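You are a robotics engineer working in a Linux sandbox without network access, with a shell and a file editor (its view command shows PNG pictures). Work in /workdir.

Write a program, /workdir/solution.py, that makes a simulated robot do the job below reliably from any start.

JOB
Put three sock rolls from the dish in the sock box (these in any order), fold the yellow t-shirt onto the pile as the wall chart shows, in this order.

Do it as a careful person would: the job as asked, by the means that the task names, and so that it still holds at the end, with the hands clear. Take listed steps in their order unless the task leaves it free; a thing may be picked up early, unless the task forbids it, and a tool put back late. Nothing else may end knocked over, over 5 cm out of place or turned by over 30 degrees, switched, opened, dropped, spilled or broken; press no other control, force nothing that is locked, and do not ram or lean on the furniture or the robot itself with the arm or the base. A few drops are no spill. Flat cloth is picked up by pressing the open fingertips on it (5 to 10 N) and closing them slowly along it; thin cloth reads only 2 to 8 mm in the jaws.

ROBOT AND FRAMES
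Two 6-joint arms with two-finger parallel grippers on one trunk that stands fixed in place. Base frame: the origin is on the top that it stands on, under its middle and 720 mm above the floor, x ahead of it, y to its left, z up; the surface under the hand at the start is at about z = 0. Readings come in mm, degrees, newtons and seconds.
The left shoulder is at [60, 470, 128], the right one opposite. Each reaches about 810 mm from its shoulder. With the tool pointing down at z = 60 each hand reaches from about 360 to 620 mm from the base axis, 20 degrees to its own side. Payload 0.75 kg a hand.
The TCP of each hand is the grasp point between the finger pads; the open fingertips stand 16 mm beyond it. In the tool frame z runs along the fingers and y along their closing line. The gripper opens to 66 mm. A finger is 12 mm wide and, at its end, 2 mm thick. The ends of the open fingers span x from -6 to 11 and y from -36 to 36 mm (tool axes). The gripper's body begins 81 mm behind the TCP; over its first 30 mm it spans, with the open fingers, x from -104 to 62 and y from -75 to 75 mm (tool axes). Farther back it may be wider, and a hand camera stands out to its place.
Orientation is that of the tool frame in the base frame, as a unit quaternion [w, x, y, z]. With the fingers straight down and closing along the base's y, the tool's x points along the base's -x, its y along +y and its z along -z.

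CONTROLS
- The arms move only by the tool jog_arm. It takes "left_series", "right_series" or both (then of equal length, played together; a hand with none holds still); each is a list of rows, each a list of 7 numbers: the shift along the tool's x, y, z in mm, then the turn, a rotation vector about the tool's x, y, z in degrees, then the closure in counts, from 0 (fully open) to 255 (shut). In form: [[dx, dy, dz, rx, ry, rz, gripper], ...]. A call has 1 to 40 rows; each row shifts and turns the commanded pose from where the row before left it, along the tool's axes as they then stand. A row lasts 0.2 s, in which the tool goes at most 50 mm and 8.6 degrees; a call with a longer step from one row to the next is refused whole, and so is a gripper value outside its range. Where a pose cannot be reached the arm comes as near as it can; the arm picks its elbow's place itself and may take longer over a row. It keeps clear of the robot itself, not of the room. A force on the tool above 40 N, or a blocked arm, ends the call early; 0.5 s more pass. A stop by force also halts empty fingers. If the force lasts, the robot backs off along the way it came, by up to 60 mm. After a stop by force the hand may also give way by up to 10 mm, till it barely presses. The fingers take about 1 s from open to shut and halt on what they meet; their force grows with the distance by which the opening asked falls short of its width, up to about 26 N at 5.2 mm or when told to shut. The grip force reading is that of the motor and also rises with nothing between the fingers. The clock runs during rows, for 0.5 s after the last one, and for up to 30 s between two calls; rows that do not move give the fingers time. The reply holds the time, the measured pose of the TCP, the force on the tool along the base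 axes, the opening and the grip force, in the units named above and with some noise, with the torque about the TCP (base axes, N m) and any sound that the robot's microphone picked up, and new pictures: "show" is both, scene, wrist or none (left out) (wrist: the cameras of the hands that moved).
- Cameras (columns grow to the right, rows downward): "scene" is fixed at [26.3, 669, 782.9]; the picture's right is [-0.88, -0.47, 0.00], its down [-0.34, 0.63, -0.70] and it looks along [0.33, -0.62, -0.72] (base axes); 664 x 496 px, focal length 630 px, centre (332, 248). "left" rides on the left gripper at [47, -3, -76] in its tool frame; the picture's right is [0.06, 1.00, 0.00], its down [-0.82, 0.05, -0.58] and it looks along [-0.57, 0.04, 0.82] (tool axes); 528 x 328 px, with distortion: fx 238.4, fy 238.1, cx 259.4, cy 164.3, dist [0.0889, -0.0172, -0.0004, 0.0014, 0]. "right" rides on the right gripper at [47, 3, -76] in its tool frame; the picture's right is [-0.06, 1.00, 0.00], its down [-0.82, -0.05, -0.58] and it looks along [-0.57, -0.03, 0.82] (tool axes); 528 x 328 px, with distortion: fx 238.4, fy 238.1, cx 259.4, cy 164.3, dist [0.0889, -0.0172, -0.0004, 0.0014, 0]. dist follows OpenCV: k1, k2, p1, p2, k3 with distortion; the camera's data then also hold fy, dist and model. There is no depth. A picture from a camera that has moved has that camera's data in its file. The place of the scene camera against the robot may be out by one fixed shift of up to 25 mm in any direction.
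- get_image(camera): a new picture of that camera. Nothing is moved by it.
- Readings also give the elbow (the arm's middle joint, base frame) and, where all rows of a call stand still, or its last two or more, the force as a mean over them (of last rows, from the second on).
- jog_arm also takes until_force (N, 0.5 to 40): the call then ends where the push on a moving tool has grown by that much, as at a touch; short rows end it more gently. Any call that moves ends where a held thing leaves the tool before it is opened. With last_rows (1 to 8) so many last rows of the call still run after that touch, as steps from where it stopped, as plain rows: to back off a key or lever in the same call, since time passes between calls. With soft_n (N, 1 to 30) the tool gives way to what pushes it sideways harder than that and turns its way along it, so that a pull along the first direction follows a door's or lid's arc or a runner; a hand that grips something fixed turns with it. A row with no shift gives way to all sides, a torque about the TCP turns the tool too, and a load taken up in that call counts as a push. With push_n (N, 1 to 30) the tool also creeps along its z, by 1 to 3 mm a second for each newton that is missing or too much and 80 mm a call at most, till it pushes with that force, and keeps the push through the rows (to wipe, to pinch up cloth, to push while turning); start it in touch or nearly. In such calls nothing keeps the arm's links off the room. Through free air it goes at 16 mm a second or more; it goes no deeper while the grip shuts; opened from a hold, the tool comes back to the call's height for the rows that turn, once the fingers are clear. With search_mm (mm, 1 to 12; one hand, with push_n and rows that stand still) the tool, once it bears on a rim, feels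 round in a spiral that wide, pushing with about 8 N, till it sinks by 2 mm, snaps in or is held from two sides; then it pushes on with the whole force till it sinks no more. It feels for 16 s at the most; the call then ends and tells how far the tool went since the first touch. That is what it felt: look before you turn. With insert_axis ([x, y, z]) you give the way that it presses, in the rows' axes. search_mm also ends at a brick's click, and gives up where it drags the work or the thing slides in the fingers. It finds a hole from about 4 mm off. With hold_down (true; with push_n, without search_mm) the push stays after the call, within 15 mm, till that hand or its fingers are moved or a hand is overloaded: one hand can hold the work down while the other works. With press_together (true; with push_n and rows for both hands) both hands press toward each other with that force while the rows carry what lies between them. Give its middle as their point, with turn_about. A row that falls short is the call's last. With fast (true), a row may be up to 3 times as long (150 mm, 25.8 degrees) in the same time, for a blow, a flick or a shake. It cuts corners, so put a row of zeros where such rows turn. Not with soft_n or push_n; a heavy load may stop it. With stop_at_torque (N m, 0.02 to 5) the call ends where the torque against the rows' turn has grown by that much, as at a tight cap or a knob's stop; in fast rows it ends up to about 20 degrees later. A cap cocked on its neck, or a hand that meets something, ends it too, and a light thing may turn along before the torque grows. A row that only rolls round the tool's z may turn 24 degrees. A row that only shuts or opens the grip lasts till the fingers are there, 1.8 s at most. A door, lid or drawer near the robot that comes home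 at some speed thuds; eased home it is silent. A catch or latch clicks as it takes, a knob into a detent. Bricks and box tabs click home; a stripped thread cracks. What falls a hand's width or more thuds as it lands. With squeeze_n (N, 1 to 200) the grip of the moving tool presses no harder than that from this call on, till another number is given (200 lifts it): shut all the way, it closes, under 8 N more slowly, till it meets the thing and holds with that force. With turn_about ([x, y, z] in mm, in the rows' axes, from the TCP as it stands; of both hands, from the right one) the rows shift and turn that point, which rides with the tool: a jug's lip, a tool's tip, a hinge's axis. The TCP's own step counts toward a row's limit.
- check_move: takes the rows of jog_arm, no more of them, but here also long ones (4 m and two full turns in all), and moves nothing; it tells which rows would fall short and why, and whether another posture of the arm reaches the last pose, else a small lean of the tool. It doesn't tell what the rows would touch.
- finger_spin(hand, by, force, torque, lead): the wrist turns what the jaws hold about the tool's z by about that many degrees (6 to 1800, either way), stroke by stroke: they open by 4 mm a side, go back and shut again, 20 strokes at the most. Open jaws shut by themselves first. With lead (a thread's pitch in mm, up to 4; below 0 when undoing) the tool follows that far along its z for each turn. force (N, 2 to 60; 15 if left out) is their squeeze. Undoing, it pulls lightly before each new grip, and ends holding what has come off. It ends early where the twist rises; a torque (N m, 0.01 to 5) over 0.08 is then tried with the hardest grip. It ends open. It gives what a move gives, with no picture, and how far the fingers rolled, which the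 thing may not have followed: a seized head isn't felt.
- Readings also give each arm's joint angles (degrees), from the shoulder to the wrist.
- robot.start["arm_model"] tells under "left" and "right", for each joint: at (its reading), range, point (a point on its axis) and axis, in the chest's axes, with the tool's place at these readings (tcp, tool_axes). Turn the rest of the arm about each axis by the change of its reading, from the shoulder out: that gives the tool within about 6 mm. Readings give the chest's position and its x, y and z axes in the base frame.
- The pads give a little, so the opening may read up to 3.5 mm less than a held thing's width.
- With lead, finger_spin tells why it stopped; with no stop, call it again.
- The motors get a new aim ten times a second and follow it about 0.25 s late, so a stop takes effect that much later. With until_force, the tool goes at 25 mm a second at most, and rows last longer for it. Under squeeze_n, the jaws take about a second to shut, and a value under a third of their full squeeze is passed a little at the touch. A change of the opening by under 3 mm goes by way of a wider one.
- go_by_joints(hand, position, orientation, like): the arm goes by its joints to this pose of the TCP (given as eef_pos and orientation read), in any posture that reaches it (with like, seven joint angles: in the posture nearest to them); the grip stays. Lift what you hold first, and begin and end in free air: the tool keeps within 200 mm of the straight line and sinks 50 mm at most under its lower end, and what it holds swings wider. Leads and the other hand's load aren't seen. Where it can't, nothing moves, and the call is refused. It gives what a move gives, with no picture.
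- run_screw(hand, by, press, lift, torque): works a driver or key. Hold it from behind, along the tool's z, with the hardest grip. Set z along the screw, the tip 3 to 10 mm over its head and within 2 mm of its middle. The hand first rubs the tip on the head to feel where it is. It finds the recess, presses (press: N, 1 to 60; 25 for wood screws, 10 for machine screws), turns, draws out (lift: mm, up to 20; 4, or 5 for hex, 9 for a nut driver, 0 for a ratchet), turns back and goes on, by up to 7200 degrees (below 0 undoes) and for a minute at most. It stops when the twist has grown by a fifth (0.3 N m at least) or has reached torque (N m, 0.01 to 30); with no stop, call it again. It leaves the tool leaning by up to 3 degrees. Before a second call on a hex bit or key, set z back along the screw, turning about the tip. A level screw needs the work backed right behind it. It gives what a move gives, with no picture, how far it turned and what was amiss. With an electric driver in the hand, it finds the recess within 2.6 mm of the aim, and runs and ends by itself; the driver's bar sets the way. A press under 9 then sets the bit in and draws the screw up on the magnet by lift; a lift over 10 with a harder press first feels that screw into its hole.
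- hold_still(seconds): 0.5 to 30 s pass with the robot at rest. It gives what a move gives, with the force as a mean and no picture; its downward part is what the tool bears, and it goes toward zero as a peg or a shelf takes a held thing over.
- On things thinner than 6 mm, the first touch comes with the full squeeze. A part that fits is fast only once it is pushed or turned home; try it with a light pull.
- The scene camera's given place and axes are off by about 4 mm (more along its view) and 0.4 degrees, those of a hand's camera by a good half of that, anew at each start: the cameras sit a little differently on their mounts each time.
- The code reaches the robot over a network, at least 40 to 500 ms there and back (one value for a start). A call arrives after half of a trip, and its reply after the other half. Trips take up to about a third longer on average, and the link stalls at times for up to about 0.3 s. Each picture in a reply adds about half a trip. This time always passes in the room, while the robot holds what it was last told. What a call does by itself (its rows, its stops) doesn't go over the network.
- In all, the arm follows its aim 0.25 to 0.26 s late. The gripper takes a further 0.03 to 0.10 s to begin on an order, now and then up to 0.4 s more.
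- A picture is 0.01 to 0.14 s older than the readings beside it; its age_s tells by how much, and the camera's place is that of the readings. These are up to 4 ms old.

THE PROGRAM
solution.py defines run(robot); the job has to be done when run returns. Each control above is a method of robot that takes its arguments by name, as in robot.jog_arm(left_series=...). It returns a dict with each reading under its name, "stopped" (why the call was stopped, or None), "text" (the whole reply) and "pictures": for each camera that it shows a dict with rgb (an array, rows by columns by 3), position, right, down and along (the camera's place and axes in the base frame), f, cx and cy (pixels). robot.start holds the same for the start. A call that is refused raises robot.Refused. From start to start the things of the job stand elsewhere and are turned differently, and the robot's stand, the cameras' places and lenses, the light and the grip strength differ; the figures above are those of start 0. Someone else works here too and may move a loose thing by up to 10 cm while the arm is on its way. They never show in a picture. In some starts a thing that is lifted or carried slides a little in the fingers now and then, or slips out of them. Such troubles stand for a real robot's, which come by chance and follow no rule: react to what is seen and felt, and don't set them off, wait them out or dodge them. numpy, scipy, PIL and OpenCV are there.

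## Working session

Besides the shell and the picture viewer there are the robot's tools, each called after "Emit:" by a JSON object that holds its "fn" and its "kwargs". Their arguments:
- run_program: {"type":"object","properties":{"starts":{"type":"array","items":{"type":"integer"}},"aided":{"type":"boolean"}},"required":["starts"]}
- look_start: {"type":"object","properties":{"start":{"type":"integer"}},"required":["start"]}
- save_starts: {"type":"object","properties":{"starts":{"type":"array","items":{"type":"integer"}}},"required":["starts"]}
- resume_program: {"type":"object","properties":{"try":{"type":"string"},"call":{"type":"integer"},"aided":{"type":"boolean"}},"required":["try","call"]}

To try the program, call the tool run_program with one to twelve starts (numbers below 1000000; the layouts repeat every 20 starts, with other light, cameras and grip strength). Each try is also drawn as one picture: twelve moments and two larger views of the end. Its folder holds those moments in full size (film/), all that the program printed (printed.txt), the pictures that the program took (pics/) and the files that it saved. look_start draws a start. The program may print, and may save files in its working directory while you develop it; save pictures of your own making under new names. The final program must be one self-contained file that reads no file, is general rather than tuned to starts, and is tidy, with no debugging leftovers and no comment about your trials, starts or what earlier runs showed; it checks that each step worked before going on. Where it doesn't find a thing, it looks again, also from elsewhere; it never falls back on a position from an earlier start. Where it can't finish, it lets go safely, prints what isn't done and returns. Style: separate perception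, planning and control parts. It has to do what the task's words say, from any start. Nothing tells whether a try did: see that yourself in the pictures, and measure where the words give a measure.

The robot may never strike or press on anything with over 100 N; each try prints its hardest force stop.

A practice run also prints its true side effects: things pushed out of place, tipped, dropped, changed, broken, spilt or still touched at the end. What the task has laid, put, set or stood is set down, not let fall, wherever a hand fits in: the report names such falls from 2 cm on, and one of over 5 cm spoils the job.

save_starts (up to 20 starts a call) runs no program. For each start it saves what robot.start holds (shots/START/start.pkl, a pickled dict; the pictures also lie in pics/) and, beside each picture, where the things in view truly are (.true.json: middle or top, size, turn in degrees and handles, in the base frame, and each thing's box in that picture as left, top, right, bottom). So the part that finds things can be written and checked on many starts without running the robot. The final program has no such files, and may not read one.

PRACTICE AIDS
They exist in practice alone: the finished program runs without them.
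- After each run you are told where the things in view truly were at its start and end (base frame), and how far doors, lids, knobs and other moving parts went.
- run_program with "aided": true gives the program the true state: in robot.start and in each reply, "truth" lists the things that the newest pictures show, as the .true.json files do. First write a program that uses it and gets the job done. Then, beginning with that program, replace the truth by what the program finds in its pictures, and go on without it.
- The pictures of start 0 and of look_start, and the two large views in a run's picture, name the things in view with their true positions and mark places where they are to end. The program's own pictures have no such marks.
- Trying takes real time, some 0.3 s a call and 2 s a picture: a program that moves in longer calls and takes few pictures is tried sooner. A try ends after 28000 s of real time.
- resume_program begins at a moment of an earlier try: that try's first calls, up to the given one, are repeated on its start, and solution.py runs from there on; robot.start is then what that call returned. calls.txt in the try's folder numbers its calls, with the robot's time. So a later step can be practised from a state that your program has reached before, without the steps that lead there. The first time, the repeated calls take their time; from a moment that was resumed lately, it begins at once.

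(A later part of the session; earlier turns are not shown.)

```bash
cd /workdir && cat src/50_job.py
```

```text
# ---------------------------------------------------------------------------
# The job
# ---------------------------------------------------------------------------

SOCKS_WANTED = 3
ALL_LAYERS = 5.6  # the least that the jaws read with both halves of the folded shirt in them
SOCK_GRIP_Z, SOCK_CARRY_Z, SOCK_SQUEEZE = 11.0, 100.0, 14.0


class SockJob:
    """Moves the sock rolls into the box with the left hand while the right one watches the box."""

    PLACES = [(370, 320), (300, 200), (470, 250), (450, 430), (260, 380)]

    def __init__(self, rig):
        self.rig, self.hand, self.watcher = rig, rig.left, rig.right
        self.box, self.socks = None, []

    def look(self):
        self.box, self.socks = None, []
        for place in self.PLACES:
            view, = self.rig.look_from({self.hand: top_pose(self.hand.arm, at_height(place), 540)})
            self.box = self.box or find_box(view)
            self.socks += [sock for sock in find_socks(view)
                           if all(length(sock.origin - known.origin) > 25 for known in self.socks)]
            log("socks", [(s.origin[:2], round(s.yaw)) for s in self.socks], self.box and (self.box.frame.origin, self.box.frame.yaw, self.box[1:]))  #DEV
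            if self.box and len(self.socks) >= SOCKS_WANTED:
                break

    def stored(self):
        return [sock for sock in self.socks if is_inside(self.box, sock.origin)]

    def run(self):
        for _ in range(12):
            self.look()
            if self.box is None:
                return False
            loose = [sock for sock in self.socks if sock not in self.stored()]
            if len(self.stored()) >= SOCKS_WANTED or not loose:
                break
            try:
                self.pick(min(loose, key=lambda sock: sock.origin[1]))
                self.put()
            except StepFailed as trouble:
                log("TROUBLE", trouble)  #DEV
                self.rig.let_go({self.hand: np.zeros(3)}, gap=max(50.0, self.hand.gap))
        return len(self.stored()) >= SOCKS_WANTED

    def above(self, point, yaw, z, back=0.0):
        yaw = self.hand.arm.easy_yaw(point, yaw)
        return {self.hand: self.hand.arm.pose(at_height(point, z) - back * direction(yaw), yaw)}

    def pick(self, sock):
        rig, hand, target = self.rig, self.hand, self.box.frame.point(0, 0, 30)
        post = viewing_pose(self.watcher.arm, target, 600, self.watcher.arm.azimuth(target), 5)
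        rig.motion([self.watcher]).swing({self.watcher: post}).run()
        rig.approach(self.above(sock.origin, sock.yaw, SOCK_CARRY_Z, 18))
        for _ in range(3):
            expected = sock.origin
            sock = min(find_socks(rig.look(hand)), key=lambda s: length(s.origin - expected), default=None)
            if sock is None or is_inside(self.box, sock.origin):
                raise StepFailed("the sock roll is no longer there")
            log("sock", sock.origin, sock.yaw)  #DEV
            if length(sock.origin - expected) < 15:
                break
            rig.motion([hand]).line(self.above(sock.origin, sock.yaw, SOCK_CARRY_Z, 18)).rest(1).run()
        motion = rig.motion([hand]).line(self.above(sock.origin, sock.yaw, 55), gap=58.0)
        motion.line(self.above(sock.origin, sock.yaw, SOCK_GRIP_Z), step=15).rest(1).run()
        rig.motion([hand]).rest(1, gap=0.0).rest(5).run(squeeze_n=SOCK_SQUEEZE)
        rig.motion([hand]).line(self.above(sock.origin, sock.yaw, SOCK_CARRY_Z), step=25).run()
        if hand.width < 12:
            raise StepFailed("no sock roll in the hand")

    def put(self):
        rig, hand, stored = self.rig, self.hand, self.stored()
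        for _ in range(3):
            slot, yaw = free_slot(self.box, stored), self.box.frame.yaw + 90
            rig.motion([hand]).line(self.above(slot, yaw, SOCK_CARRY_Z), step=30).rest(1).run()
            box = find_box(rig.look(self.watcher))
            log("watch", box and (box.frame.origin - self.box.frame.origin, wrap(box.frame.yaw - self.box.frame.yaw, 180), box[1:]))  #DEV
            if box is None or not has_moved(self.box, box):
                break
            moved = Frame(box.frame.origin, self.box.frame.yaw + wrap(box.frame.yaw - self.box.frame.yaw, 180))
            stored = [Frame(moved.point(*self.box.frame.local(sock.origin)), 0) for sock in stored]
            self.box = self.box._replace(frame=moved)
        rig.motion([hand]).line(self.above(slot, yaw, SOCK_GRIP_Z), step=18).rest(1).run()
        rig.let_go({hand: np.zeros(3)}, gap=min(WIDE, hand.width + 14))


class Spreader:
    """Takes hold of the shirt wherever it lies, and spreads it."""

    def __init__(self, rig):
        self.rig, self.hands = rig, rig.hands
        self.cloth, self.clutter = None, Clutter()
        self.heap_span = WIDEST_SPAN  # how far to stretch two holds on a heap

    def look(self):
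        for _ in range(3):
            views = self.rig.look_from(self.rig.postures(OVERVIEW))
            caught = [hand for hand, view in zip(self.hands, views[::-1]) if hangs_under(view, hand.tip)]
            if not caught:
                break
            log("SNAG")  #DEV
            self.lay_alone(caught[0])
        self.cloth = find_cloth(views) or find_cloth(self.rig.look_from(self.rig.postures(ACROSS_THE_TABLE)))
        snap("look")  #DEV
        if self.cloth is None:
            raise StepFailed("the shirt is not to be seen")
        self.clutter.update(views, self.cloth)

    def take(self, hands, plan, hover=70.0):
        """Pinch the cloth where the plan says, which is asked again after a look from close by."""
        def checked_plan(hand):
            pinch = kept_clear(plan(hand), self.clutter)
            if pinch is None:
                raise StepFailed("there is no room to take hold of the shirt")
            return pinch

        rig, pinches = self.rig, {hand: checked_plan(hand) for hand in hands}
        rig.make_room_for(hands)
        rig.approach({hand: pinch_pose(hand.arm, pinch, hover) for hand, pinch in pinches.items()})
        for attempt in range(3):
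            for hand in hands:
                self.cloth = refine_cloth(self.cloth, rig.look(hand))
                pinch = checked_plan(hand)
                log("pinch", hand.name, "moved", pinch.edge - pinches[hand].edge, pinch.edge, np.array(attitude_of(pinch_pose(hand.arm, pinch, 0))))  #DEV
                if length(pinch.edge - pinches[hand].edge) > 90:
                    raise StepFailed("the shirt has moved")
                pinches[hand] = pinch._replace(depth=pinch.depth + 6 * attempt, gap=pinch.gap + 8 * attempt)
            rig.pinch({hand: pinch_pose(hand.arm, pinches[hand], 0) for hand in hands}, pinches[hands[0]].gap,
                      {hand: -pinches[hand].outward * pinches[hand].gap * 0.4 for hand in hands})
            lifted = {hand: Pose(at_height(hand.aim.tip, 14), hand.aim.axes) for hand in hands}
            rig.motion(hands).line(lifted).run(keep_hold=False)
            hands = [hand for hand in hands if not hand.holds]
            if not hands:
                return pinches
            log("MISSED", [h.name for h in hands])  #DEV
            raised = {hand: pinch_pose(hand.arm, pinches[hand], hover) for hand in hands}
            rig.motion(hands).rest(2, gap=15.0).line(raised).rest(3, gap=WIDE).settle()
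        raise StepFailed("the cloth could not be pinched")

    def take_tips(self, tips):
        self.take(list(tips), lambda hand: tip_pinch(hand.arm, self.cloth, tips[hand]), hover=130.0)

    def lifted(self):
        """A motion that begins by lifting what both hands hold."""
        return self.rig.motion(self.hands).line(
            {hand: hand.arm.pose(at_height(hand.aim.tip, 80), *hand.attitude) for hand in self.hands})

    def hang_and_lay(self, way, least_span=0.0):
        """Lift the cloth with both hands, stretch it, and lay it out a way along x."""
        rig, hands, motion = self.rig, self.hands, self.lifted()
        x, y = np.clip((rig.left.tip[0] + rig.right.tip[0]) / 2, 280, 400), middle_line(self.clutter)
        first = min(rig.span, WIDEST_SPAN)
        span = max(first, least_span)
        motion.line(pair_poses(hands, (x, y, 300), first, 40)).line(pair_poses(hands, (x, y, 490), first, 60))
        motion.line(pair_poses(hands, (x, y, 490), span, 60), step=12)
        for x, z, pitch in laying_path(way):
            motion.line(pair_poses(hands, (x, y, z), span, pitch))
        motion.run()
        rig.let_go({hand: np.array([11.0 * way, 0, 0]) for hand in hands})

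    def lay_by_hem(self, hem):
        pinches = self.take(self.hands, lambda hand: hem_pinch(self.cloth, hem, side_of(hem, hand)))
        self.hang_and_lay(-1, length(np.subtract(*(pinch.edge for pinch in pinches.values()))) + 6)

    def lay_by_points(self, points, way):
        tips = holds_near(self.hands, self.cloth, self.clutter, points)
        if tips is None:
            return self.fetch()
        self.take_tips(tips)
        return self.hang_and_lay(way)

    def open_heap(self, whim):
        tips = holds_on_heap(self.hands, self.cloth, self.clutter, whim)
        if tips is None:
            return self.fetch()
        self.take_tips(tips)
        span, self.heap_span = self.heap_span, SAFE_SPAN
        return self.hang_and_lay(1, span)

    def turn_over(self, shirt):
        """Hang the shirt by its sleeves, set it down crosswise, change hands and lay it out again."""
        rig, hands = self.rig, self.hands
        tips = holds_near(hands, self.cloth, self.clutter, both_sides(shirt, *SLEEVE_TIP))
        if tips is None:
            raise StepFailed("the sleeves are out of reach")
        self.take_tips(tips)
        motion = self.lifted()
        for middle, angle, pitch in quarter_turn_path():
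            ends = {hand: middle + direction(angle) * hand.side * min(rig.span, 370) / 2 for hand in hands}
            motion.line({hand: hand.arm.pose(end, hand.arm.azimuth(end), pitch) for hand, end in ends.items()})
        motion.run()
        rig.let_go(dict.fromkeys(hands, np.zeros(3)))
        self.look()
        self.take_tips({hand: self.cloth.extreme(direction(angle + 180) * hand.side, ends[other], 70)
                        for hand, other in permutations(hands)})
        self.hang_and_lay(1, min(length(np.subtract(*tips.values())) - 2 * TIP_INSET, 370))

    def fetch(self):
        """Bring the cloth to the middle of the table with one hand."""
        hand = self.rig.left if self.cloth.centre[1] > 0 else self.rig.right
        tip = nearest_hold(hand.arm, self.cloth, self.clutter, WORK_PLACE)
        if tip is None:
            return self.take_off(Frame(self.cloth.centre, 0))
        self.take_tips({hand: tip})
        return self.lay_alone(hand)

    def take_off(self, spot):
        """Lift the cloth off the pile and lay it on the table."""
        rig, hand = self.rig, self.rig.right
        for gap, angle in ((44, 0), (56, 60), (WIDE, 0)):
            pose = hand.arm.pose(spot.point(0, 0, PILE_TOP + 6), hand.arm.easy_yaw(spot.origin, spot.yaw + angle))
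            rig.approach({hand: Pose(pose.tip + 70 * UP, pose.axes)})
            rig.pinch({hand: pose}, gap, {hand: np.zeros(3)})
            rig.motion([hand]).line({hand: hand.shifted(40 * UP)}, step=14).run(keep_hold=False)
            if hand.holds:
                return self.lay_alone(hand)
        raise StepFailed("the cloth could not be pinched")

    def lay_alone(self, hand):
        """Lay what one hand holds across the middle of the table."""
        self.rig.make_room_for([hand])
        own_side, motion = np.array([0.0, hand.side, 0.0]), self.rig.motion([hand])
        for point, z, pitch in ((hand.aim.tip, max(520, hand.tip[2]), 60), (WORK_PLACE - 130 * own_side, 480, 70),
                                (WORK_PLACE, 200, 35), (WORK_PLACE + 150 * own_side, 20, 20)):
            motion.swing({hand: hand.arm.pose(at_height(point, z), hand.arm.azimuth(point), pitch)}, gap=0.0)
        motion.run(keep_hold=False)
        self.rig.let_go({hand: np.zeros(3)})

    def recover(self, trouble):
        """After a failed step, set down what is still held and free the hands."""
        log("TROUBLE", trouble)  #DEV
        for _ in range(3):
            try:
                holders = [hand for hand in self.hands if hand.holds]
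                if len(holders) == 1 and holders[0].tip[2] > 100:
                    self.lay_alone(holders[0])
                elif holders:
                    low = {hand: hand.arm.pose(at_height(hand.aim.tip, min(hand.aim.tip[2], 40)), hand.attitude[0], 25)
                           for hand in holders}
                    self.rig.motion(low).line(low).run(keep_hold=False)
                low = [hand for hand in self.hands if hand.tip[2] < 100]
                return self.rig.let_go(dict.fromkeys(low, np.zeros(3))) if low else None
            except StepFailed:
                continue

    def spread(self):
        """Hang the shirt by its sleeves and by its hem in turn until it lies flat, square and face down."""
        hold = None
        for attempt in range(16):
            last, hold = hold, None
            try:
                self.look()
                hem = find_hem(self.cloth)
                shirt = last == "hem" and hem and find_flat_shirt(self.cloth, hem, 1 + 0.1 * max(0, attempt - 6))
                if shirt and self.is_face_up(shirt):
                    self.turn_over(shirt)
                    hold = "sleeves"
                elif shirt and is_well_placed(shirt, self.clutter):
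                    return shirt
                else:
                    hold = self.lay_anew(hem, last, 8 * attempt)
            except StepFailed as trouble:
                self.recover(trouble)
        raise StepFailed("the shirt would not spread")

    def lay_anew(self, hem, last, whim):
        """Hang the shirt by other points than the last ones, lay it out, and tell by which."""
        if hem and last != "hem":
            self.lay_by_hem(hem)
            return "hem"
        if self.cloth.area < OPEN_AREA:
            self.open_heap(whim)
            return None
        lie = hem or find_lie(self.cloth)
        log("LIE", lie.origin, round(lie.yaw))  #DEV
        if last == "sleeves" and abs(lie.yaw) < 50:
            self.lay_by_points(both_sides(lie, 0, HALF_WIDTH), -1)
            return "hem"
        self.lay_by_points(both_sides(lie, *SLEEVE_TIP), 1)
        return "sleeves"

    def is_face_up(self, shirt):
        hand = self.rig.right
        view, = self.rig.look_from({hand: top_pose(hand.arm, shirt.point(SHIRT_LENGTH - 55), 230)})
        log("NECK", find_neckline(view, shirt))  #DEV
        cheat_face(self, shirt)  #DEV
        return find_neckline(view, shirt)[0] > NECKLINE_SHOWS


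class ShirtJob(Spreader):
    """Folds the spread shirt and puts it on the pile."""

    PLACES = [(360, -440), (280, -400), (460, -450), (380, -320)]

    def find_pile(self):
        hand = self.rig.right
        for place in self.PLACES:
            view, = self.rig.look_from({hand: top_pose(hand.arm, at_height(place), 540)})
            pile = find_pile(view)
            if pile:
                view, = self.rig.look_from({hand: top_pose(hand.arm, pile.frame.point(0, 0, PILE_TOP), 400)})
                pile = find_pile(view) or pile
                log("pile", pile.frame.origin, pile.frame.yaw, pile[1:])  #DEV
                return pile
        raise StepFailed("the pile is not to be seen")

    def fold_in(self, hand, shirt, plan, along, z, half):
        """Take one point of a side toward the middle until the fold lies `half` from it."""
        rig, outward = self.rig, side_of(shirt, hand)
        self.take([hand], lambda _: plan(self.cloth, shirt, outward))
        start, yaw = hand.aim.tip, hand.attitude[0]
        middle = shirt.point(min(along, shirt.local(start)[0]))
        reach = (start - middle) @ outward
        end = at_height(middle, z) + outward * min(reach - 25, 2 * half - reach + 0.6 * z)

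        def at(point):
            return {hand: hand.arm.pose(point, yaw)}

        motion = rig.motion([hand])
        for point in arc(start, end, 0.55, 6):
            motion.line(at(point), step=32)
        motion.rest(1).run()
        for _ in range(2):
            excess = (edge_distance(rig.look(hand), middle + 10 * shirt.along, outward) or half) - half
            log("EDGE", hand.name, z, excess + half, round((hand.tip - middle) @ outward))  #DEV
            if abs(excess) < 3:
                break
            end = end - outward * np.clip(1.7 * excess, -20, 25)
            rig.motion([hand]).line(at(end)).rest(1).run()
        if z > 25 and P["low"]: end = end - 14 * UP - 5 * outward; rig.motion([hand]).line(at(end)).line(at(end - 13 * outward), gap=26.0, rows=3).line(at(end - 38 * outward), step=12).line(at(end - 38 * outward + 90 * UP)).run(); return  #DEV
        motion = rig.motion([hand]).line(at(end - 15 * outward), gap=50.0, rows=4)
        motion.line(at(end - 30 * outward + 25 * UP), step=15).line(at(end + 90 * UP)).run()

    def fold_sides(self, shirt):
        for hand in self.hands[::-1]:
            self.fold_in(hand, shirt, sleeve_pinch, P["sa"], 36, CHEST_FOLD)
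            self.fold_in(hand, shirt, flank_pinch, 16, 20, HEM_FOLD)
        self.look()
        strip, stray = find_oblong(self.cloth, shirt.yaw)
        log("STRIP", np.array([*strip[1:], stray]))  #DEV
        return strip

    def fold_in_half(self, strip):
        """Bring hem and collar together, with the collar on top."""
        rig, frame = self.rig, strip.frame
        outward = {hand: side_of(frame, hand) for hand in self.hands}
        self.take(self.hands, lambda hand: collar_pinch(self.cloth, strip, outward[hand]))
        log("GRIP", [h.width for h in self.hands])  #DEV
        half_span = rig.span / 2 + 3
        pitch = {hand: hand.attitude[1] for hand in self.hands}
        hem = frame.point(30 - strip.length / 2)
        across = np.mean([frame.local(self.cloth.exit(hem, way))[1] for way in outward.values()])
        end = frame.point(P["v"] - strip.length / 2, across)
        motion = rig.motion(self.hands)
        for point, lean in rolling_path((rig.left.aim.tip + rig.right.aim.tip) / 2, end):
            motion.line({hand: hand.arm.pose(point + half_span * way, heading(-way), pitch[hand],
                                             lean * (way @ frame.across)) for hand, way in outward.items()}, step=35)
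            if lean == 8: motion.run(); snap("half"); motion = rig.motion(self.hands)  #DEV
        motion.run()
        rig.withdraw(dict.fromkeys(self.hands, -frame.along), 30, 38)
        self.look()
        return find_oblong(self.cloth, frame.yaw + 180)[0]

    def slide(self, frame, goal):
        """Press on the middle of the folded shirt and move it from its frame to another."""
        rig, hand = self.rig, self.rig.right
        angle = wrap(goal.yaw - frame.yaw)
        angle += np.clip(angle / 3, -8, 8)  # the cloth trails the fingers
        yaw = hand.arm.azimuth(frame.origin) - angle / 2

        def at(share, z):
            return {hand: hand.arm.pose(frame.origin + share * (goal.origin - frame.origin) + z * UP,
                                        yaw + share * angle)}

        rig.approach(at(0, 75))
        motion = rig.motion([hand]).line(at(0, 1), step=14).rest()
        for share in np.arange(1, 13) / 12:
            motion.line(at(share, 1), touching=True)
        motion.rest().line(at(1, 80), step=25).run()
        self.look()
        return find_oblong(self.cloth, long_axis(self.cloth, frame.yaw + 0.85 * angle))[0]

    def line_up(self, packet, pile):
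        goal = place_beside(pile.frame)
        for _ in range(3):
            if abs(wrap(packet.frame.yaw - goal.yaw)) < 15 and length(packet.frame.origin - goal.origin) < 70:
                return packet
            packet = self.slide(packet.frame, goal)
        raise StepFailed("the folded shirt would not turn toward the pile")

    def inspect(self, frame, base):
        hand, target = self.rig.right, frame.point(0, 0, base + 25)
        views = [self.rig.look_from({hand: top_pose(hand.arm, target, 380, slant)})[0] for slant in (-12, 12, 0)]
        packet = find_packet(views, frame.yaw, base)
        if packet is None:
            raise StepFailed("the folded shirt is not where it was put")
        return packet

    def stack(self, packet, pile):
        """Grip the right side of the folded shirt and draw it up onto the pile."""
        rig, hand, frame = self.rig, self.rig.right, packet.frame
        for depth in (14, 19, 24):
            rig.scoop(hand, self.cloth.exit(frame.point(-6), -frame.across), frame, depth)
            lifted = {hand: side_pose(hand.arm, at_height(hand.tip, 20), frame, 40)}
            rig.motion(lifted).line(lifted).rest(1).run(keep_hold=False)
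            log("SCOOP", hand.width)  #DEV
            if hand.width > ALL_LAYERS:
                break
            rig.withdraw({hand: -frame.across}, 24, 24)
        else:
            raise StepFailed("the folded shirt could not be gripped")
        end, motion = pile.point(*np.add(frame.local(hand.tip), [2, 0])), rig.motion([hand])
        for to_go, z, tilt in dragging_path():
            tip = end + to_go * pile.across + z * UP
            motion.line({hand: side_pose(hand.arm, tip, pile, tilt_within_limit(tip, tilt))}, step=22)
        motion.run()
        rig.withdraw({hand: -pile.across}, 28, 12)

    def unfold(self, packet):
        """Hang the folded shirt by its collar end, so that it falls open."""
        self.take(self.hands, lambda hand: collar_pinch(self.cloth, packet, side_of(packet.frame, hand)))
        self.hang_and_lay(1)
```

```bash
cd /workdir && cat src/30_planning.py src/40_control.py
```

```text
# ---------------------------------------------------------------------------
# Planning
# ---------------------------------------------------------------------------

# Postures of the left arm, mirrored by the right: varied views of the room, and the whole table.
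SURVEY = [(-12, -34, 121, -7, 37, 41), (3, -12, 101, -53, 101, 12), (-50, -21, 118, 17, 44, -1),
          (-23, 8, 42, -4, 97, -3), (-33, 9, 48, -14, 107, -19), (-50, -7, 55, 3, 117, -30),
          (-60, -24, 93, 59, 64, -58), (-53, -23, 95, -15, 72, -49), (-39, -25, 115, -29, 25, -72)]
OVERVIEW = (-19, -11, 38, -59, 100, -140)
ACROSS_THE_TABLE = (-68, 34, 38, -20, 33, -155)
CAMERA = np.array([47.0, 0.0, -76.0]) - TIP  # from the fingertips, tool axes
SIGHT = unit(np.array([-0.67, 0.0, 0.74]))  # the camera's clearest line between the open fingers

WORK_PLACE = np.array([320.0, -40.0, 0.0])
OPEN_AREA = 55000.0  # cloth that covers less of the table is a heap
WIDEST_SPAN, SAFE_SPAN = 420.0, 270.0  # what the two sleeves allow, and what any two corners do

CHEST_FOLD, HEM_FOLD = 87.0, 82.0  # from the middle of the shirt to its side folds
TIP_INSET = 22.0  # how far inside an outer point the cloth is pinched
FINGER_ROOM = 32.0  # what a fingertip on the table keeps from other things
RIGHT_LIMIT = -638.0  # the y that no part of the right hand may pass

# A hold on an edge of the cloth: the inner finger stands `depth` inside the edge point.
# With a dip the hand leans outward, so that the outer fingertip is the lower one.
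Pinch = namedtuple("Pinch", "edge outward depth gap pitch dip", defaults=[26, 36, 0, 0])


def viewing_pose(arm, target, distance, yaw, pitch):
    """A pose from which the target shows between the open fingers."""
    axes = turn(z=yaw) @ turn(y=180 - pitch)
    for _ in range(3):
        pose = arm.pose(target - axes @ (CAMERA + distance * SIGHT), yaw, pitch)
        axes = pose.axes
    return pose


def top_pose(arm, target, distance, slant=0.0):
    return viewing_pose(arm, target, distance, arm.azimuth(target) + 148 * arm.side, slant - 36)


def is_inside(block, point):
    along, across = block.frame.local(point)
    return abs(along) < block.length / 2 - 5 and abs(across) < block.width / 2 - 5


def has_moved(before, now):
    return (length(now.frame.origin - before.frame.origin) > 14
            or abs(wrap(now.frame.yaw - before.frame.yaw, 180)) > 10)


def free_slot(box, socks):
    """The first of three places along the box that has room, else the roomiest."""
    slots = [box.frame.point(share * (box.length / 2 - 53)) for share in (-1, 0, 1)]
    slots.sort(key=lambda slot: slot[1])
    return max(slots, key=lambda slot: min([48] + [length(slot - sock.origin) for sock in socks]))


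def middle_line(clutter):
    """The y on which to lay the shirt out so that its sleeves keep clear of other things."""
    def room(y):
        tips = [(x, y + side * 225) for x in (435, 485) for side in (1, -1)]
        return min(FINGER_ROOM + 15, clutter.room(tips).min())

    return max(np.arange(-20.0, -90, -5), key=room)


def is_well_placed(shirt, clutter):
    return abs(shirt.yaw) < 10 and length(shirt.point(SHIRT_LENGTH / 2) - [360, middle_line(clutter), 0]) < 55


def kept_clear(pinch, clutter):
    """The pinch moved into the cloth until its fingers have room beside other things, or None."""
    for shift in range(0, 50, 4):
        edge = pinch.edge - shift * pinch.outward
        if clutter.room([edge + (gap - pinch.depth) * pinch.outward for gap in (0, pinch.gap)]).min() >= FINGER_ROOM:
            return pinch._replace(edge=edge)
    return None


def pinch_pose(arm, pinch, z):
    middle = pinch.edge - pinch.outward * (pinch.depth - pinch.gap / 2)
    yaw = arm.easy_yaw(middle, heading(pinch.outward) + 90)
    return arm.pose(at_height(middle, z), yaw, pinch.pitch, -pinch.dip * (direction(yaw + 90) @ pinch.outward))


def nearest_hold(arm, cloth, clutter, point):
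    """The point of the outline nearest to the given one where the arm has reach and room, or None."""
    points = cloth.outline
    outward = points - cloth.centre
    spots = points - TIP_INSET * outward / np.linalg.norm(outward, axis=1, keepdims=True)
    points = points[(np.linalg.norm(spots - at_height(arm.shoulder), axis=1) < 690) & (spots[:, 0] > 110)
                    & (spots[:, 0] < 595) & (clutter.room(spots) > FINGER_ROOM + 20)]
    return points[np.linalg.norm(points - point, axis=1).argmin()] if len(points) else None


def holds_near(hands, cloth, clutter, points):
    """For each hand an outer point of the cloth near one of the two given, or None."""
    tips = {hand: nearest_hold(hand.arm, cloth, clutter, point) for hand, point in share_out(hands, points).items()}
    a, b = tips.values()
    return tips if a is not None and b is not None and length(b - a) > 150 else None


def holds_on_heap(hands, cloth, clutter, whim):
    """Two far corners of a heap, not both at the far end, where the last holds come to lie."""
    def merit(tips):
        a, b = tips.values()
        span = length(b - a)
        return min(span, WIDEST_SPAN - span / 3) - 200 * (min(a[0], b[0]) > 440) + whim * np.random.random()

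    choices = (holds_near(hands, cloth, clutter, pair) for pair in combinations(cloth.corners(), 2))
    return max(filter(None, choices), key=merit, default=None)


def both_sides(frame, along, across):
    return [frame.point(along, across), frame.point(along, -across)]


def share_out(hands, points):
    """A point for each hand, such that the arms do not cross."""
    def ways(order):
        return sum(length(point - hand.arm.shoulder) for hand, point in zip(hands, order))

    return dict(zip(hands, min(permutations(points), key=ways)))


def tip_pinch(arm, cloth, tip):
    """A hold just inside an outer point of rumpled cloth."""
    outward = unit(tip - cloth.centre)
    spot = cloth.extreme(outward, tip, 30) - TIP_INSET * outward
    return Pinch(spot, direction(arm.azimuth(spot) + 90), 20, 40, 20)


def side_of(frame, hand):
    """The level direction across the frame toward a hand's own side."""
    return frame.across * np.sign(frame.across[1] * hand.side)


def hem_corner(cloth, shirt, outward):
    return cloth.extreme(unit(outward - shirt.along), shirt.origin + HALF_WIDTH * outward, 60)


def hem_pinch(cloth, hem, outward):
    inside = hem_corner(cloth, hem, outward) - 18 * outward + 30 * hem.along
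    return Pinch(cloth.exit(inside, -hem.along), -hem.along, pitch=15)


def collar_pinch(cloth, folded, outward):
    """A hold on folded cloth at its collar end, beside the collar."""
    side = cloth.exit(folded.frame.point(folded.length / 2 - 45), outward)
    return Pinch(cloth.exit(side - 20 * outward, folded.frame.along), folded.frame.along, 41, 50, 28, 6)


def pair_poses(hands, middle, span, pitch):
    """Both hands facing each other across the table, their jaws closing fore and aft.

    They bow the cloth a little, so that its sides curl toward the table when it is drawn to the robot.
    """
    return {hand: hand.arm.pose(np.add(middle, [0, hand.side * span / 2, 0]), -80 * hand.side, pitch)
            for hand in hands}


def laying_path(way):
    """The (x, z, pitch) of hands that lower a hanging cloth and draw it out along x."""
    start, end = (575, 158) if way < 0 else (125, 552)
    return [(start + 25 * way, 470, 60), (start, 420, 55), (start + 100 * way, 320, 45),
            (start + 280 * way, 140, 30), (end - 70 * way, 50, 25), (end, 14, 25)]


def quarter_turn_path():
    """The (middle, heading from the right hand to the left, pitch) that sets hanging cloth down crosswise."""
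    return [((360, -50, 300), 90, 40), ((335, -70, 380), 120, 55), ((335, -100, 380), 150, 55),
            ((335, -140, 350), 180, 55), ((335, -120, 200), 183, 40), ((335, -50, 60), 185, 25),
            ((335, -10, 14), 185, 20)]


def arc(start, end, rise, points=8):
    """Half an ellipse from one point over to another, `rise` times as high as a half circle."""
    angles = np.linspace(0, np.pi, points + 1)[1:]
    return [start + (end - start) * (1 - np.cos(t)) / 2 + UP * rise * np.sin(t) * length(end - start) / 2
            for t in angles]


def sleeve_pinch(cloth, shirt, outward):
    return Pinch(cloth.exit(shirt.point(P["sa"]), outward), outward)


def flank_pinch(cloth, shirt, outward):
    inside = hem_corner(cloth, shirt, outward) + 20 * shirt.along - 30 * outward
    return Pinch(cloth.exit(inside, outward), outward, 22, 32)


def rolling_path(start, end):
    """The (point, lean) of hands that take one end of the cloth low over the rest."""
    return [(at_height(start + share * (end - start), z), lean) for share, z, lean in
            ((0.06, 55, 0), (0.2, 90, 4), (0.5, P["roll"], 8), (0.85, 0.5 * P["roll"] + 35, 11), (0.96, 58, 12), (1, 32, 12))]


def place_beside(pile):
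    """Where the folded shirt should lie to be drawn sideways onto the pile."""
    return Frame((np.clip(pile.point(0, 400)[0], 280, 410), -70), np.clip(pile.yaw, -15, 15))


def side_pose(arm, tip, frame, tilt):
    """A pose for holding the right side of folded cloth, the fingers tilted toward its middle."""
    return arm.pose(tip, frame.yaw, 0, tilt)


def tilt_within_limit(tip, tilt):
    """The tilt, up to the one wished, at which the right hand stays inside the side limit."""
    angles = np.radians(np.arange(tilt + 1))
    sticks_out = np.maximum(216 * np.sin(angles) + 42, 115 * np.sin(angles) + 78 * np.cos(angles))
    return np.degrees(angles[tip[1] - sticks_out > RIGHT_LIMIT].max(initial=0))


def dragging_path():
    """The (way still to go, z, tilt) of the hand that draws folded cloth up onto the pile."""
    return [(235, 50, 45), (185, 95, 45), (125, 125, 45), (55, 115, 40), (12, 84, 20), (0, 68, 10)]
# ---------------------------------------------------------------------------
# Control
# ---------------------------------------------------------------------------

WIDE = 66.0  # the jaws' full opening
PRESS = 11.0  # the force reading, friction included, with which fingertips press on cloth
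SAFE_HEIGHT = 170.0
ROW_SHIFT, ROW_TURN, ROWS_PER_CALL = 49.5, 8.5, 40

Sample = namedtuple("Sample", "joints gap touching")


class StepFailed(Exception):
    """A step did not have its effect; the job looks again and carries on from what it sees."""


def standoff(arm, pose):
    """A pose above another one and a little toward the arm's own side."""
    inward = np.clip(200 - arm.side * pose.tip[1], 0, 90)
    return arm.pose(at_height(pose.tip, SAFE_HEIGHT) + [0, arm.side * inward, 0], *attitude_of(pose))


def pressing(arm, pose, gap):
    """The aim at which open fingertips press lightly at a pose; a stretched arm gives more."""
    lowest_corner = np.abs(pose.axes[2, :2]) @ [8.5, gap / 2]
    give = 9 * (length((pose.tip - arm.shoulder)[:2]) / 650) ** 2
    return Pose(pose.tip + (lowest_corner + 1 - give) * UP, pose.axes)


class Hand:
    """One gripper: its readings, its aim, and the rows that lead it there."""

    def __init__(self, name, side, reading):
        self.name, self.side, self.arm = name, side, Arm(side)
        self.reading = reading
        self.gap = self.width if self.width > 15 else 0.0
        self.resync()

    def resync(self):
        """Take the measured pose for the commanded one, as the robot does after a stop."""
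        self.command = self.read_pose
        self.joints = self.arm.inverse(self.command)
        self.sense = np.zeros(6)

    def trim(self):
        """At rest in free air, put what the hand is off its aim down to the commanded pose."""
        implied = self.arm.forward(self.arm.inverse(self.read_pose) + self.lag())
        turned = length(turn_between(implied.axes, self.command.axes)) > 1.8
        self.command = implied if turned else Pose(implied.tip, self.command.axes)

    @property
    def read_pose(self):
        axes = Rotation.from_quat(np.roll(self.reading[self.name + "_orientation"], -1)).as_matrix()
        return Pose(self.reading[self.name + "_eef_pos"] + axes @ TIP, axes)

    @property
    def tip(self):
        return self.arm.forward(self.arm.inverse(self.read_pose) + self.arm.offsets).tip

    @property
    def aim(self):
        return self.arm.forward(self.joints + self.arm.offsets)

    @property
    def attitude(self):
        return attitude_of(self.aim)

    @property
    def holds(self):
        return self.gap == 0 and self.width > 1.4

    @property
    def width(self):
        return self.reading[self.name + "_width"]

    @property
    def force(self):
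        now = self.reading[self.name + "_wrist_force"]
        return np.array(self.reading.get(self.name + "_mean force", now))

    def shifted(self, shift):
        return Pose(self.aim.tip + shift, self.aim.axes)

    def lag(self):
        """By how much the soft joints trail their command, from weight and friction."""
        q, sense = self.joints, self.sense
        lever = np.sin(np.radians([q[1] + Arm.SLANT, q[1] + q[2]])).mean()
        sag = np.array([0, 0.6 - 2.1 * lever, 0.2 * lever - 0.15, 0, 0, 0])
        friction = np.array([0.2, 0.3 + lever, 0.75 - 0.7 * lever, 0.2, 0.2, 0.2])
        return sag + friction * sense

    def next_row(self, sample):
        """The row toward a sample, and whether it gets there."""
        if not sample.touching:
            self.sense = np.clip(self.sense + (sample.joints - self.joints) / 0.3, -1, 1)
        self.joints = sample.joints
        old, new = self.command, self.arm.forward(self.joints + self.lag())
        tcp = old.tip - old.axes @ TIP
        shift = old.axes.T @ (new.tip - new.axes @ TIP - tcp)
        twist = turn_between(old.axes, new.axes)
        if sample.gap != self.gap and length(shift) < 0.5:
            shift[0] += 1.0  # a row that only works the jaws would wait for them
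        share = 1 / max(1.0, length(shift) / ROW_SHIFT, length(twist) / ROW_TURN)
        shift, twist = np.round(shift * share, 4), np.round(twist * share, 4)
        axes = old.axes @ turn(*twist)
        self.command, self.gap = Pose(tcp + old.axes @ shift + axes @ TIP, axes), sample.gap
        counts = int(np.clip(round(255 * (1 - self.gap / WIDE)), 0, 255))
        return [*shift.tolist(), *twist.tolist(), counts], share == 1


class Motion:
    """A path for one or both hands, put together leg by leg and then run."""

    def __init__(self, rig, hands):
        self.rig = rig
        self.samples = [{hand: Sample(hand.joints, hand.gap, False) for hand in hands}]

    def _add(self, rows, joints_at, gap, touching=False):
        last = self.samples[-1]
        for t in np.arange(1, rows + 1) / rows:
            self.samples.append({
                hand: Sample(joints_at[hand](t) if hand in joints_at else was.joints,
                             was.gap if gap is None else was.gap + t * (gap - was.gap), touching)
                for hand, was in last.items()})
        return self

    def line(self, goals, gap=None, step=42.0, rows=1, touching=False):
        """Take the fingertips straight to their poses, by at most step a row."""
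        def leg(arm, start, shift, twist):
            return lambda t: arm.inverse(
                Pose(start.tip + t * shift, start.axes @ turn(*t * twist))) - arm.offsets

        legs = {}
        for hand, goal in goals.items():
            start = hand.arm.forward(self.samples[-1][hand].joints + hand.arm.offsets)
            shift, twist = goal.tip - start.tip, turn_between(start.axes, goal.axes)
            rows = max(rows, int(np.ceil(max(length(shift) / step, length(twist) / 8))))
            legs[hand] = leg(hand.arm, start, shift, twist)
        return self._add(rows, legs, gap, touching)

    def swing(self, goals, gap=None):
        """Go to the poses through free air with every joint turning evenly."""
        def leg(start, end):
            return lambda t: start + t * (end - start)

        legs, rows = {}, 1
        for hand, goal in goals.items():
            legs[hand] = leg(self.samples[-1][hand].joints, hand.arm.inverse(goal) - hand.arm.offsets)
            way = [hand.arm.forward(legs[hand](t)) for t in np.linspace(0, 1, 7)]
            for a, b in zip(way, way[1:]):
                pace = max(length(b.tip - a.tip) / 46, length(turn_between(a.axes, b.axes)) / 8.2)
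                rows = max(rows, int(np.ceil(6 * pace)))
        return self._add(rows, legs, gap)

    def rest(self, rows=2, gap=None):
        return self._add(rows, {}, gap)

    def settle(self):
        """Run a path that ends in free air, and trim the hands there."""
        self.rest(1).run()
        for hand in self.samples[-1]:
            hand.trim()

    def run(self, keep_hold=True, **options):
        todo = self.samples[1:]
        holders = [hand for hand, sample in self.samples[-1].items() if hand.holds and sample.gap == 0]
        while todo:
            series, done_before, done = {hand: [] for hand in todo[0]}, [], 0
            while done < len(todo) and len(done_before) < ROWS_PER_CALL:
                steps = {hand: hand.next_row(sample) for hand, sample in todo[done].items()}
                for hand, (row, _) in steps.items():
                    series[hand].append(row)
                done_before.append(done)
                done += all(arrived for _, arrived in steps.values())
            stop = self.rig.jog(series, **options)
            if stop:
                row = re.search(r"row (\d+)", stop)
                done = done_before[min(int(row.group(1)), len(done_before)) - 1 if row else -1]
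                for hand in series:
                    hand.command, hand.gap = hand.read_pose, todo[done][hand].gap
            blocked = stop and "left the tool" not in stop
            if blocked or (keep_hold and not all(hand.holds for hand in holders)):
                for hand in series if stop else []:
                    hand.resync()
                raise StepFailed(stop if blocked else "the hold has slipped")
            todo = todo[done:]


class Rig:
    """The robot with its two hands."""

    def __init__(self, robot):
        self.robot = robot
        self.left, self.right = Hand("left", 1, robot.start), Hand("right", -1, robot.start)
        self.hands = (self.left, self.right)

    @property
    def span(self):
        return length(self.left.tip - self.right.tip)

    def motion(self, hands):
        return Motion(self, hands)

    def jog(self, series, **options):
        reply = self.robot.jog_arm(**{hand.name + "_series": rows for hand, rows in series.items()},
                                   **options)
        for hand in self.hands:
            hand.reading = reply
        return reply["stopped"] or ("out of reach" if "out of reach" in reply["text"] else None)

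    def look(self, hand):
        picture = self.robot.get_image(camera=hand.name)["pictures"][hand.name]
        return View(picture, hand.arm, hand.arm.inverse(hand.read_pose), hand.width)

    def look_from(self, poses):
        """Rise clear of the table, go to the poses with open jaws and take their pictures."""
        self.rise(self.motion(poses), poses).swing(poses, gap=WIDE).rest(1).run()
        return [self.look(hand) for hand in poses]

    def postures(self, q):
        return {hand: hand.arm.forward(hand.arm.mirrored(q)) for hand in self.hands}

    @staticmethod
    def rise(motion, hands):
        low = {hand: standoff(hand.arm, hand.aim) for hand in hands if hand.aim.tip[2] < SAFE_HEIGHT - 10}
        return motion.line(low) if low else motion

    def make_room_for(self, hands):
        """Take a hand that has no part in the next step out of the way."""
        for hand in set(self.hands) - set(hands):
            if hand.side * hand.aim.tip[1] < 250 and hand.aim.tip[2] < 550:
                aside = hand.arm.pose(np.array([330.0, 300.0 * hand.side, 260.0]), *hand.attitude)
                self.rise(self.motion([hand]), [hand]).swing({hand: aside}).run()

    def approach(self, poses, gap=WIDE):
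        """Come down on poses from above and from each hand's own side."""
        motion = self.rise(self.motion(poses), poses)
        motion.swing({hand: standoff(hand.arm, pose) for hand, pose in poses.items()}, gap=gap)
        motion.line(poses).settle()

    def press(self, hands, force, step):
        """Bring hands that touch the table to about this force on it, going down by steps at most."""
        for _ in range(4):
            lacking = {hand: force - hand.force[2] for hand in hands}
            deeper = {hand: hand.shifted(-UP * np.clip(lack, lack / 4, step))
                      for hand, lack in lacking.items() if not -6 < lack < 2.5}
            if not deeper:
                break
            self.motion(deeper).line(deeper, touching=True).rest().run()

    def pinch(self, poses, gap, shifts):
        """Press the open fingertips on the cloth and shut them along it, moving on by the shifts."""
        above = {hand: Pose(pose.tip + 32 * UP, pose.axes) for hand, pose in poses.items()}
        down = {hand: pressing(hand.arm, pose, gap) for hand, pose in poses.items()}
        self.motion(poses).line(above, gap=gap, rows=2).line(down, step=12).rest().run()
        self.press(poses, PRESS, 6.0)
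        shut = {hand: hand.shifted(shifts[hand]) for hand in poses}
        self.motion(poses).line(shut, gap=0.0, rows=int(gap / 5), touching=True).rest().run(squeeze_n=200)

    def scoop(self, hand, edge, frame, depth):
        """Grip all layers at the right edge of folded cloth, with one finger under them."""
        tilt, gap = 28, 30 + depth
        half_out, half_up = direction(tilt)[:2] * gap / 2

        def pose(inside, z):
            tip = at_height(edge, half_up + z) + frame.across * (half_out + inside)
            return {hand: side_pose(hand.arm, tip, frame, tilt)}

        self.approach(pose(-16, 45), gap=gap)
        self.motion([hand]).line(pose(-10, 16), step=14).settle()
        self.motion([hand]).line(pose(-3, 6), step=8).line(pose(-4, -2), step=5).rest().run()
        self.press([hand], 8.0, 2.5)
        shut = {hand: hand.shifted(frame.across * (depth + 4 - half_out) - UP * (half_up - 5))}
        self.motion(shut).line(shut, gap=0.0, rows=6, touching=True).rest().run(squeeze_n=200)

    def withdraw(self, ways, gap, far):
        """Open the jaws, draw them off the cloth along the ways, and rise upright."""
        def moved(distance, z, lean):
            return {hand: hand.arm.pose(hand.aim.tip + distance * way + z * UP,
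                                        *np.multiply(hand.attitude, [1, 1, lean]))
                    for hand, way in ways.items()}

        motion = self.motion(ways).line(moved(4, 6, 1), gap=gap, rows=3)
        motion.line(moved(far, 8, 0.6), step=12).line(moved(far, 70, 0), step=25).run()

    def let_go(self, shifts, sweep=1.0, gap=22.0):
        """Open while moving on by the shifts, stroke farther that way, and rise."""
        def moved(share, z):
            return {hand: hand.arm.pose(hand.aim.tip + share * shift + z * UP, *hand.attitude)
                    for hand, shift in shifts.items()}

        motion = self.motion(shifts).line(moved(1, 0), gap=gap, rows=3)
        motion.line(moved(1 + sweep, 0), step=15).line(moved(1 + sweep, 70)).run()
```

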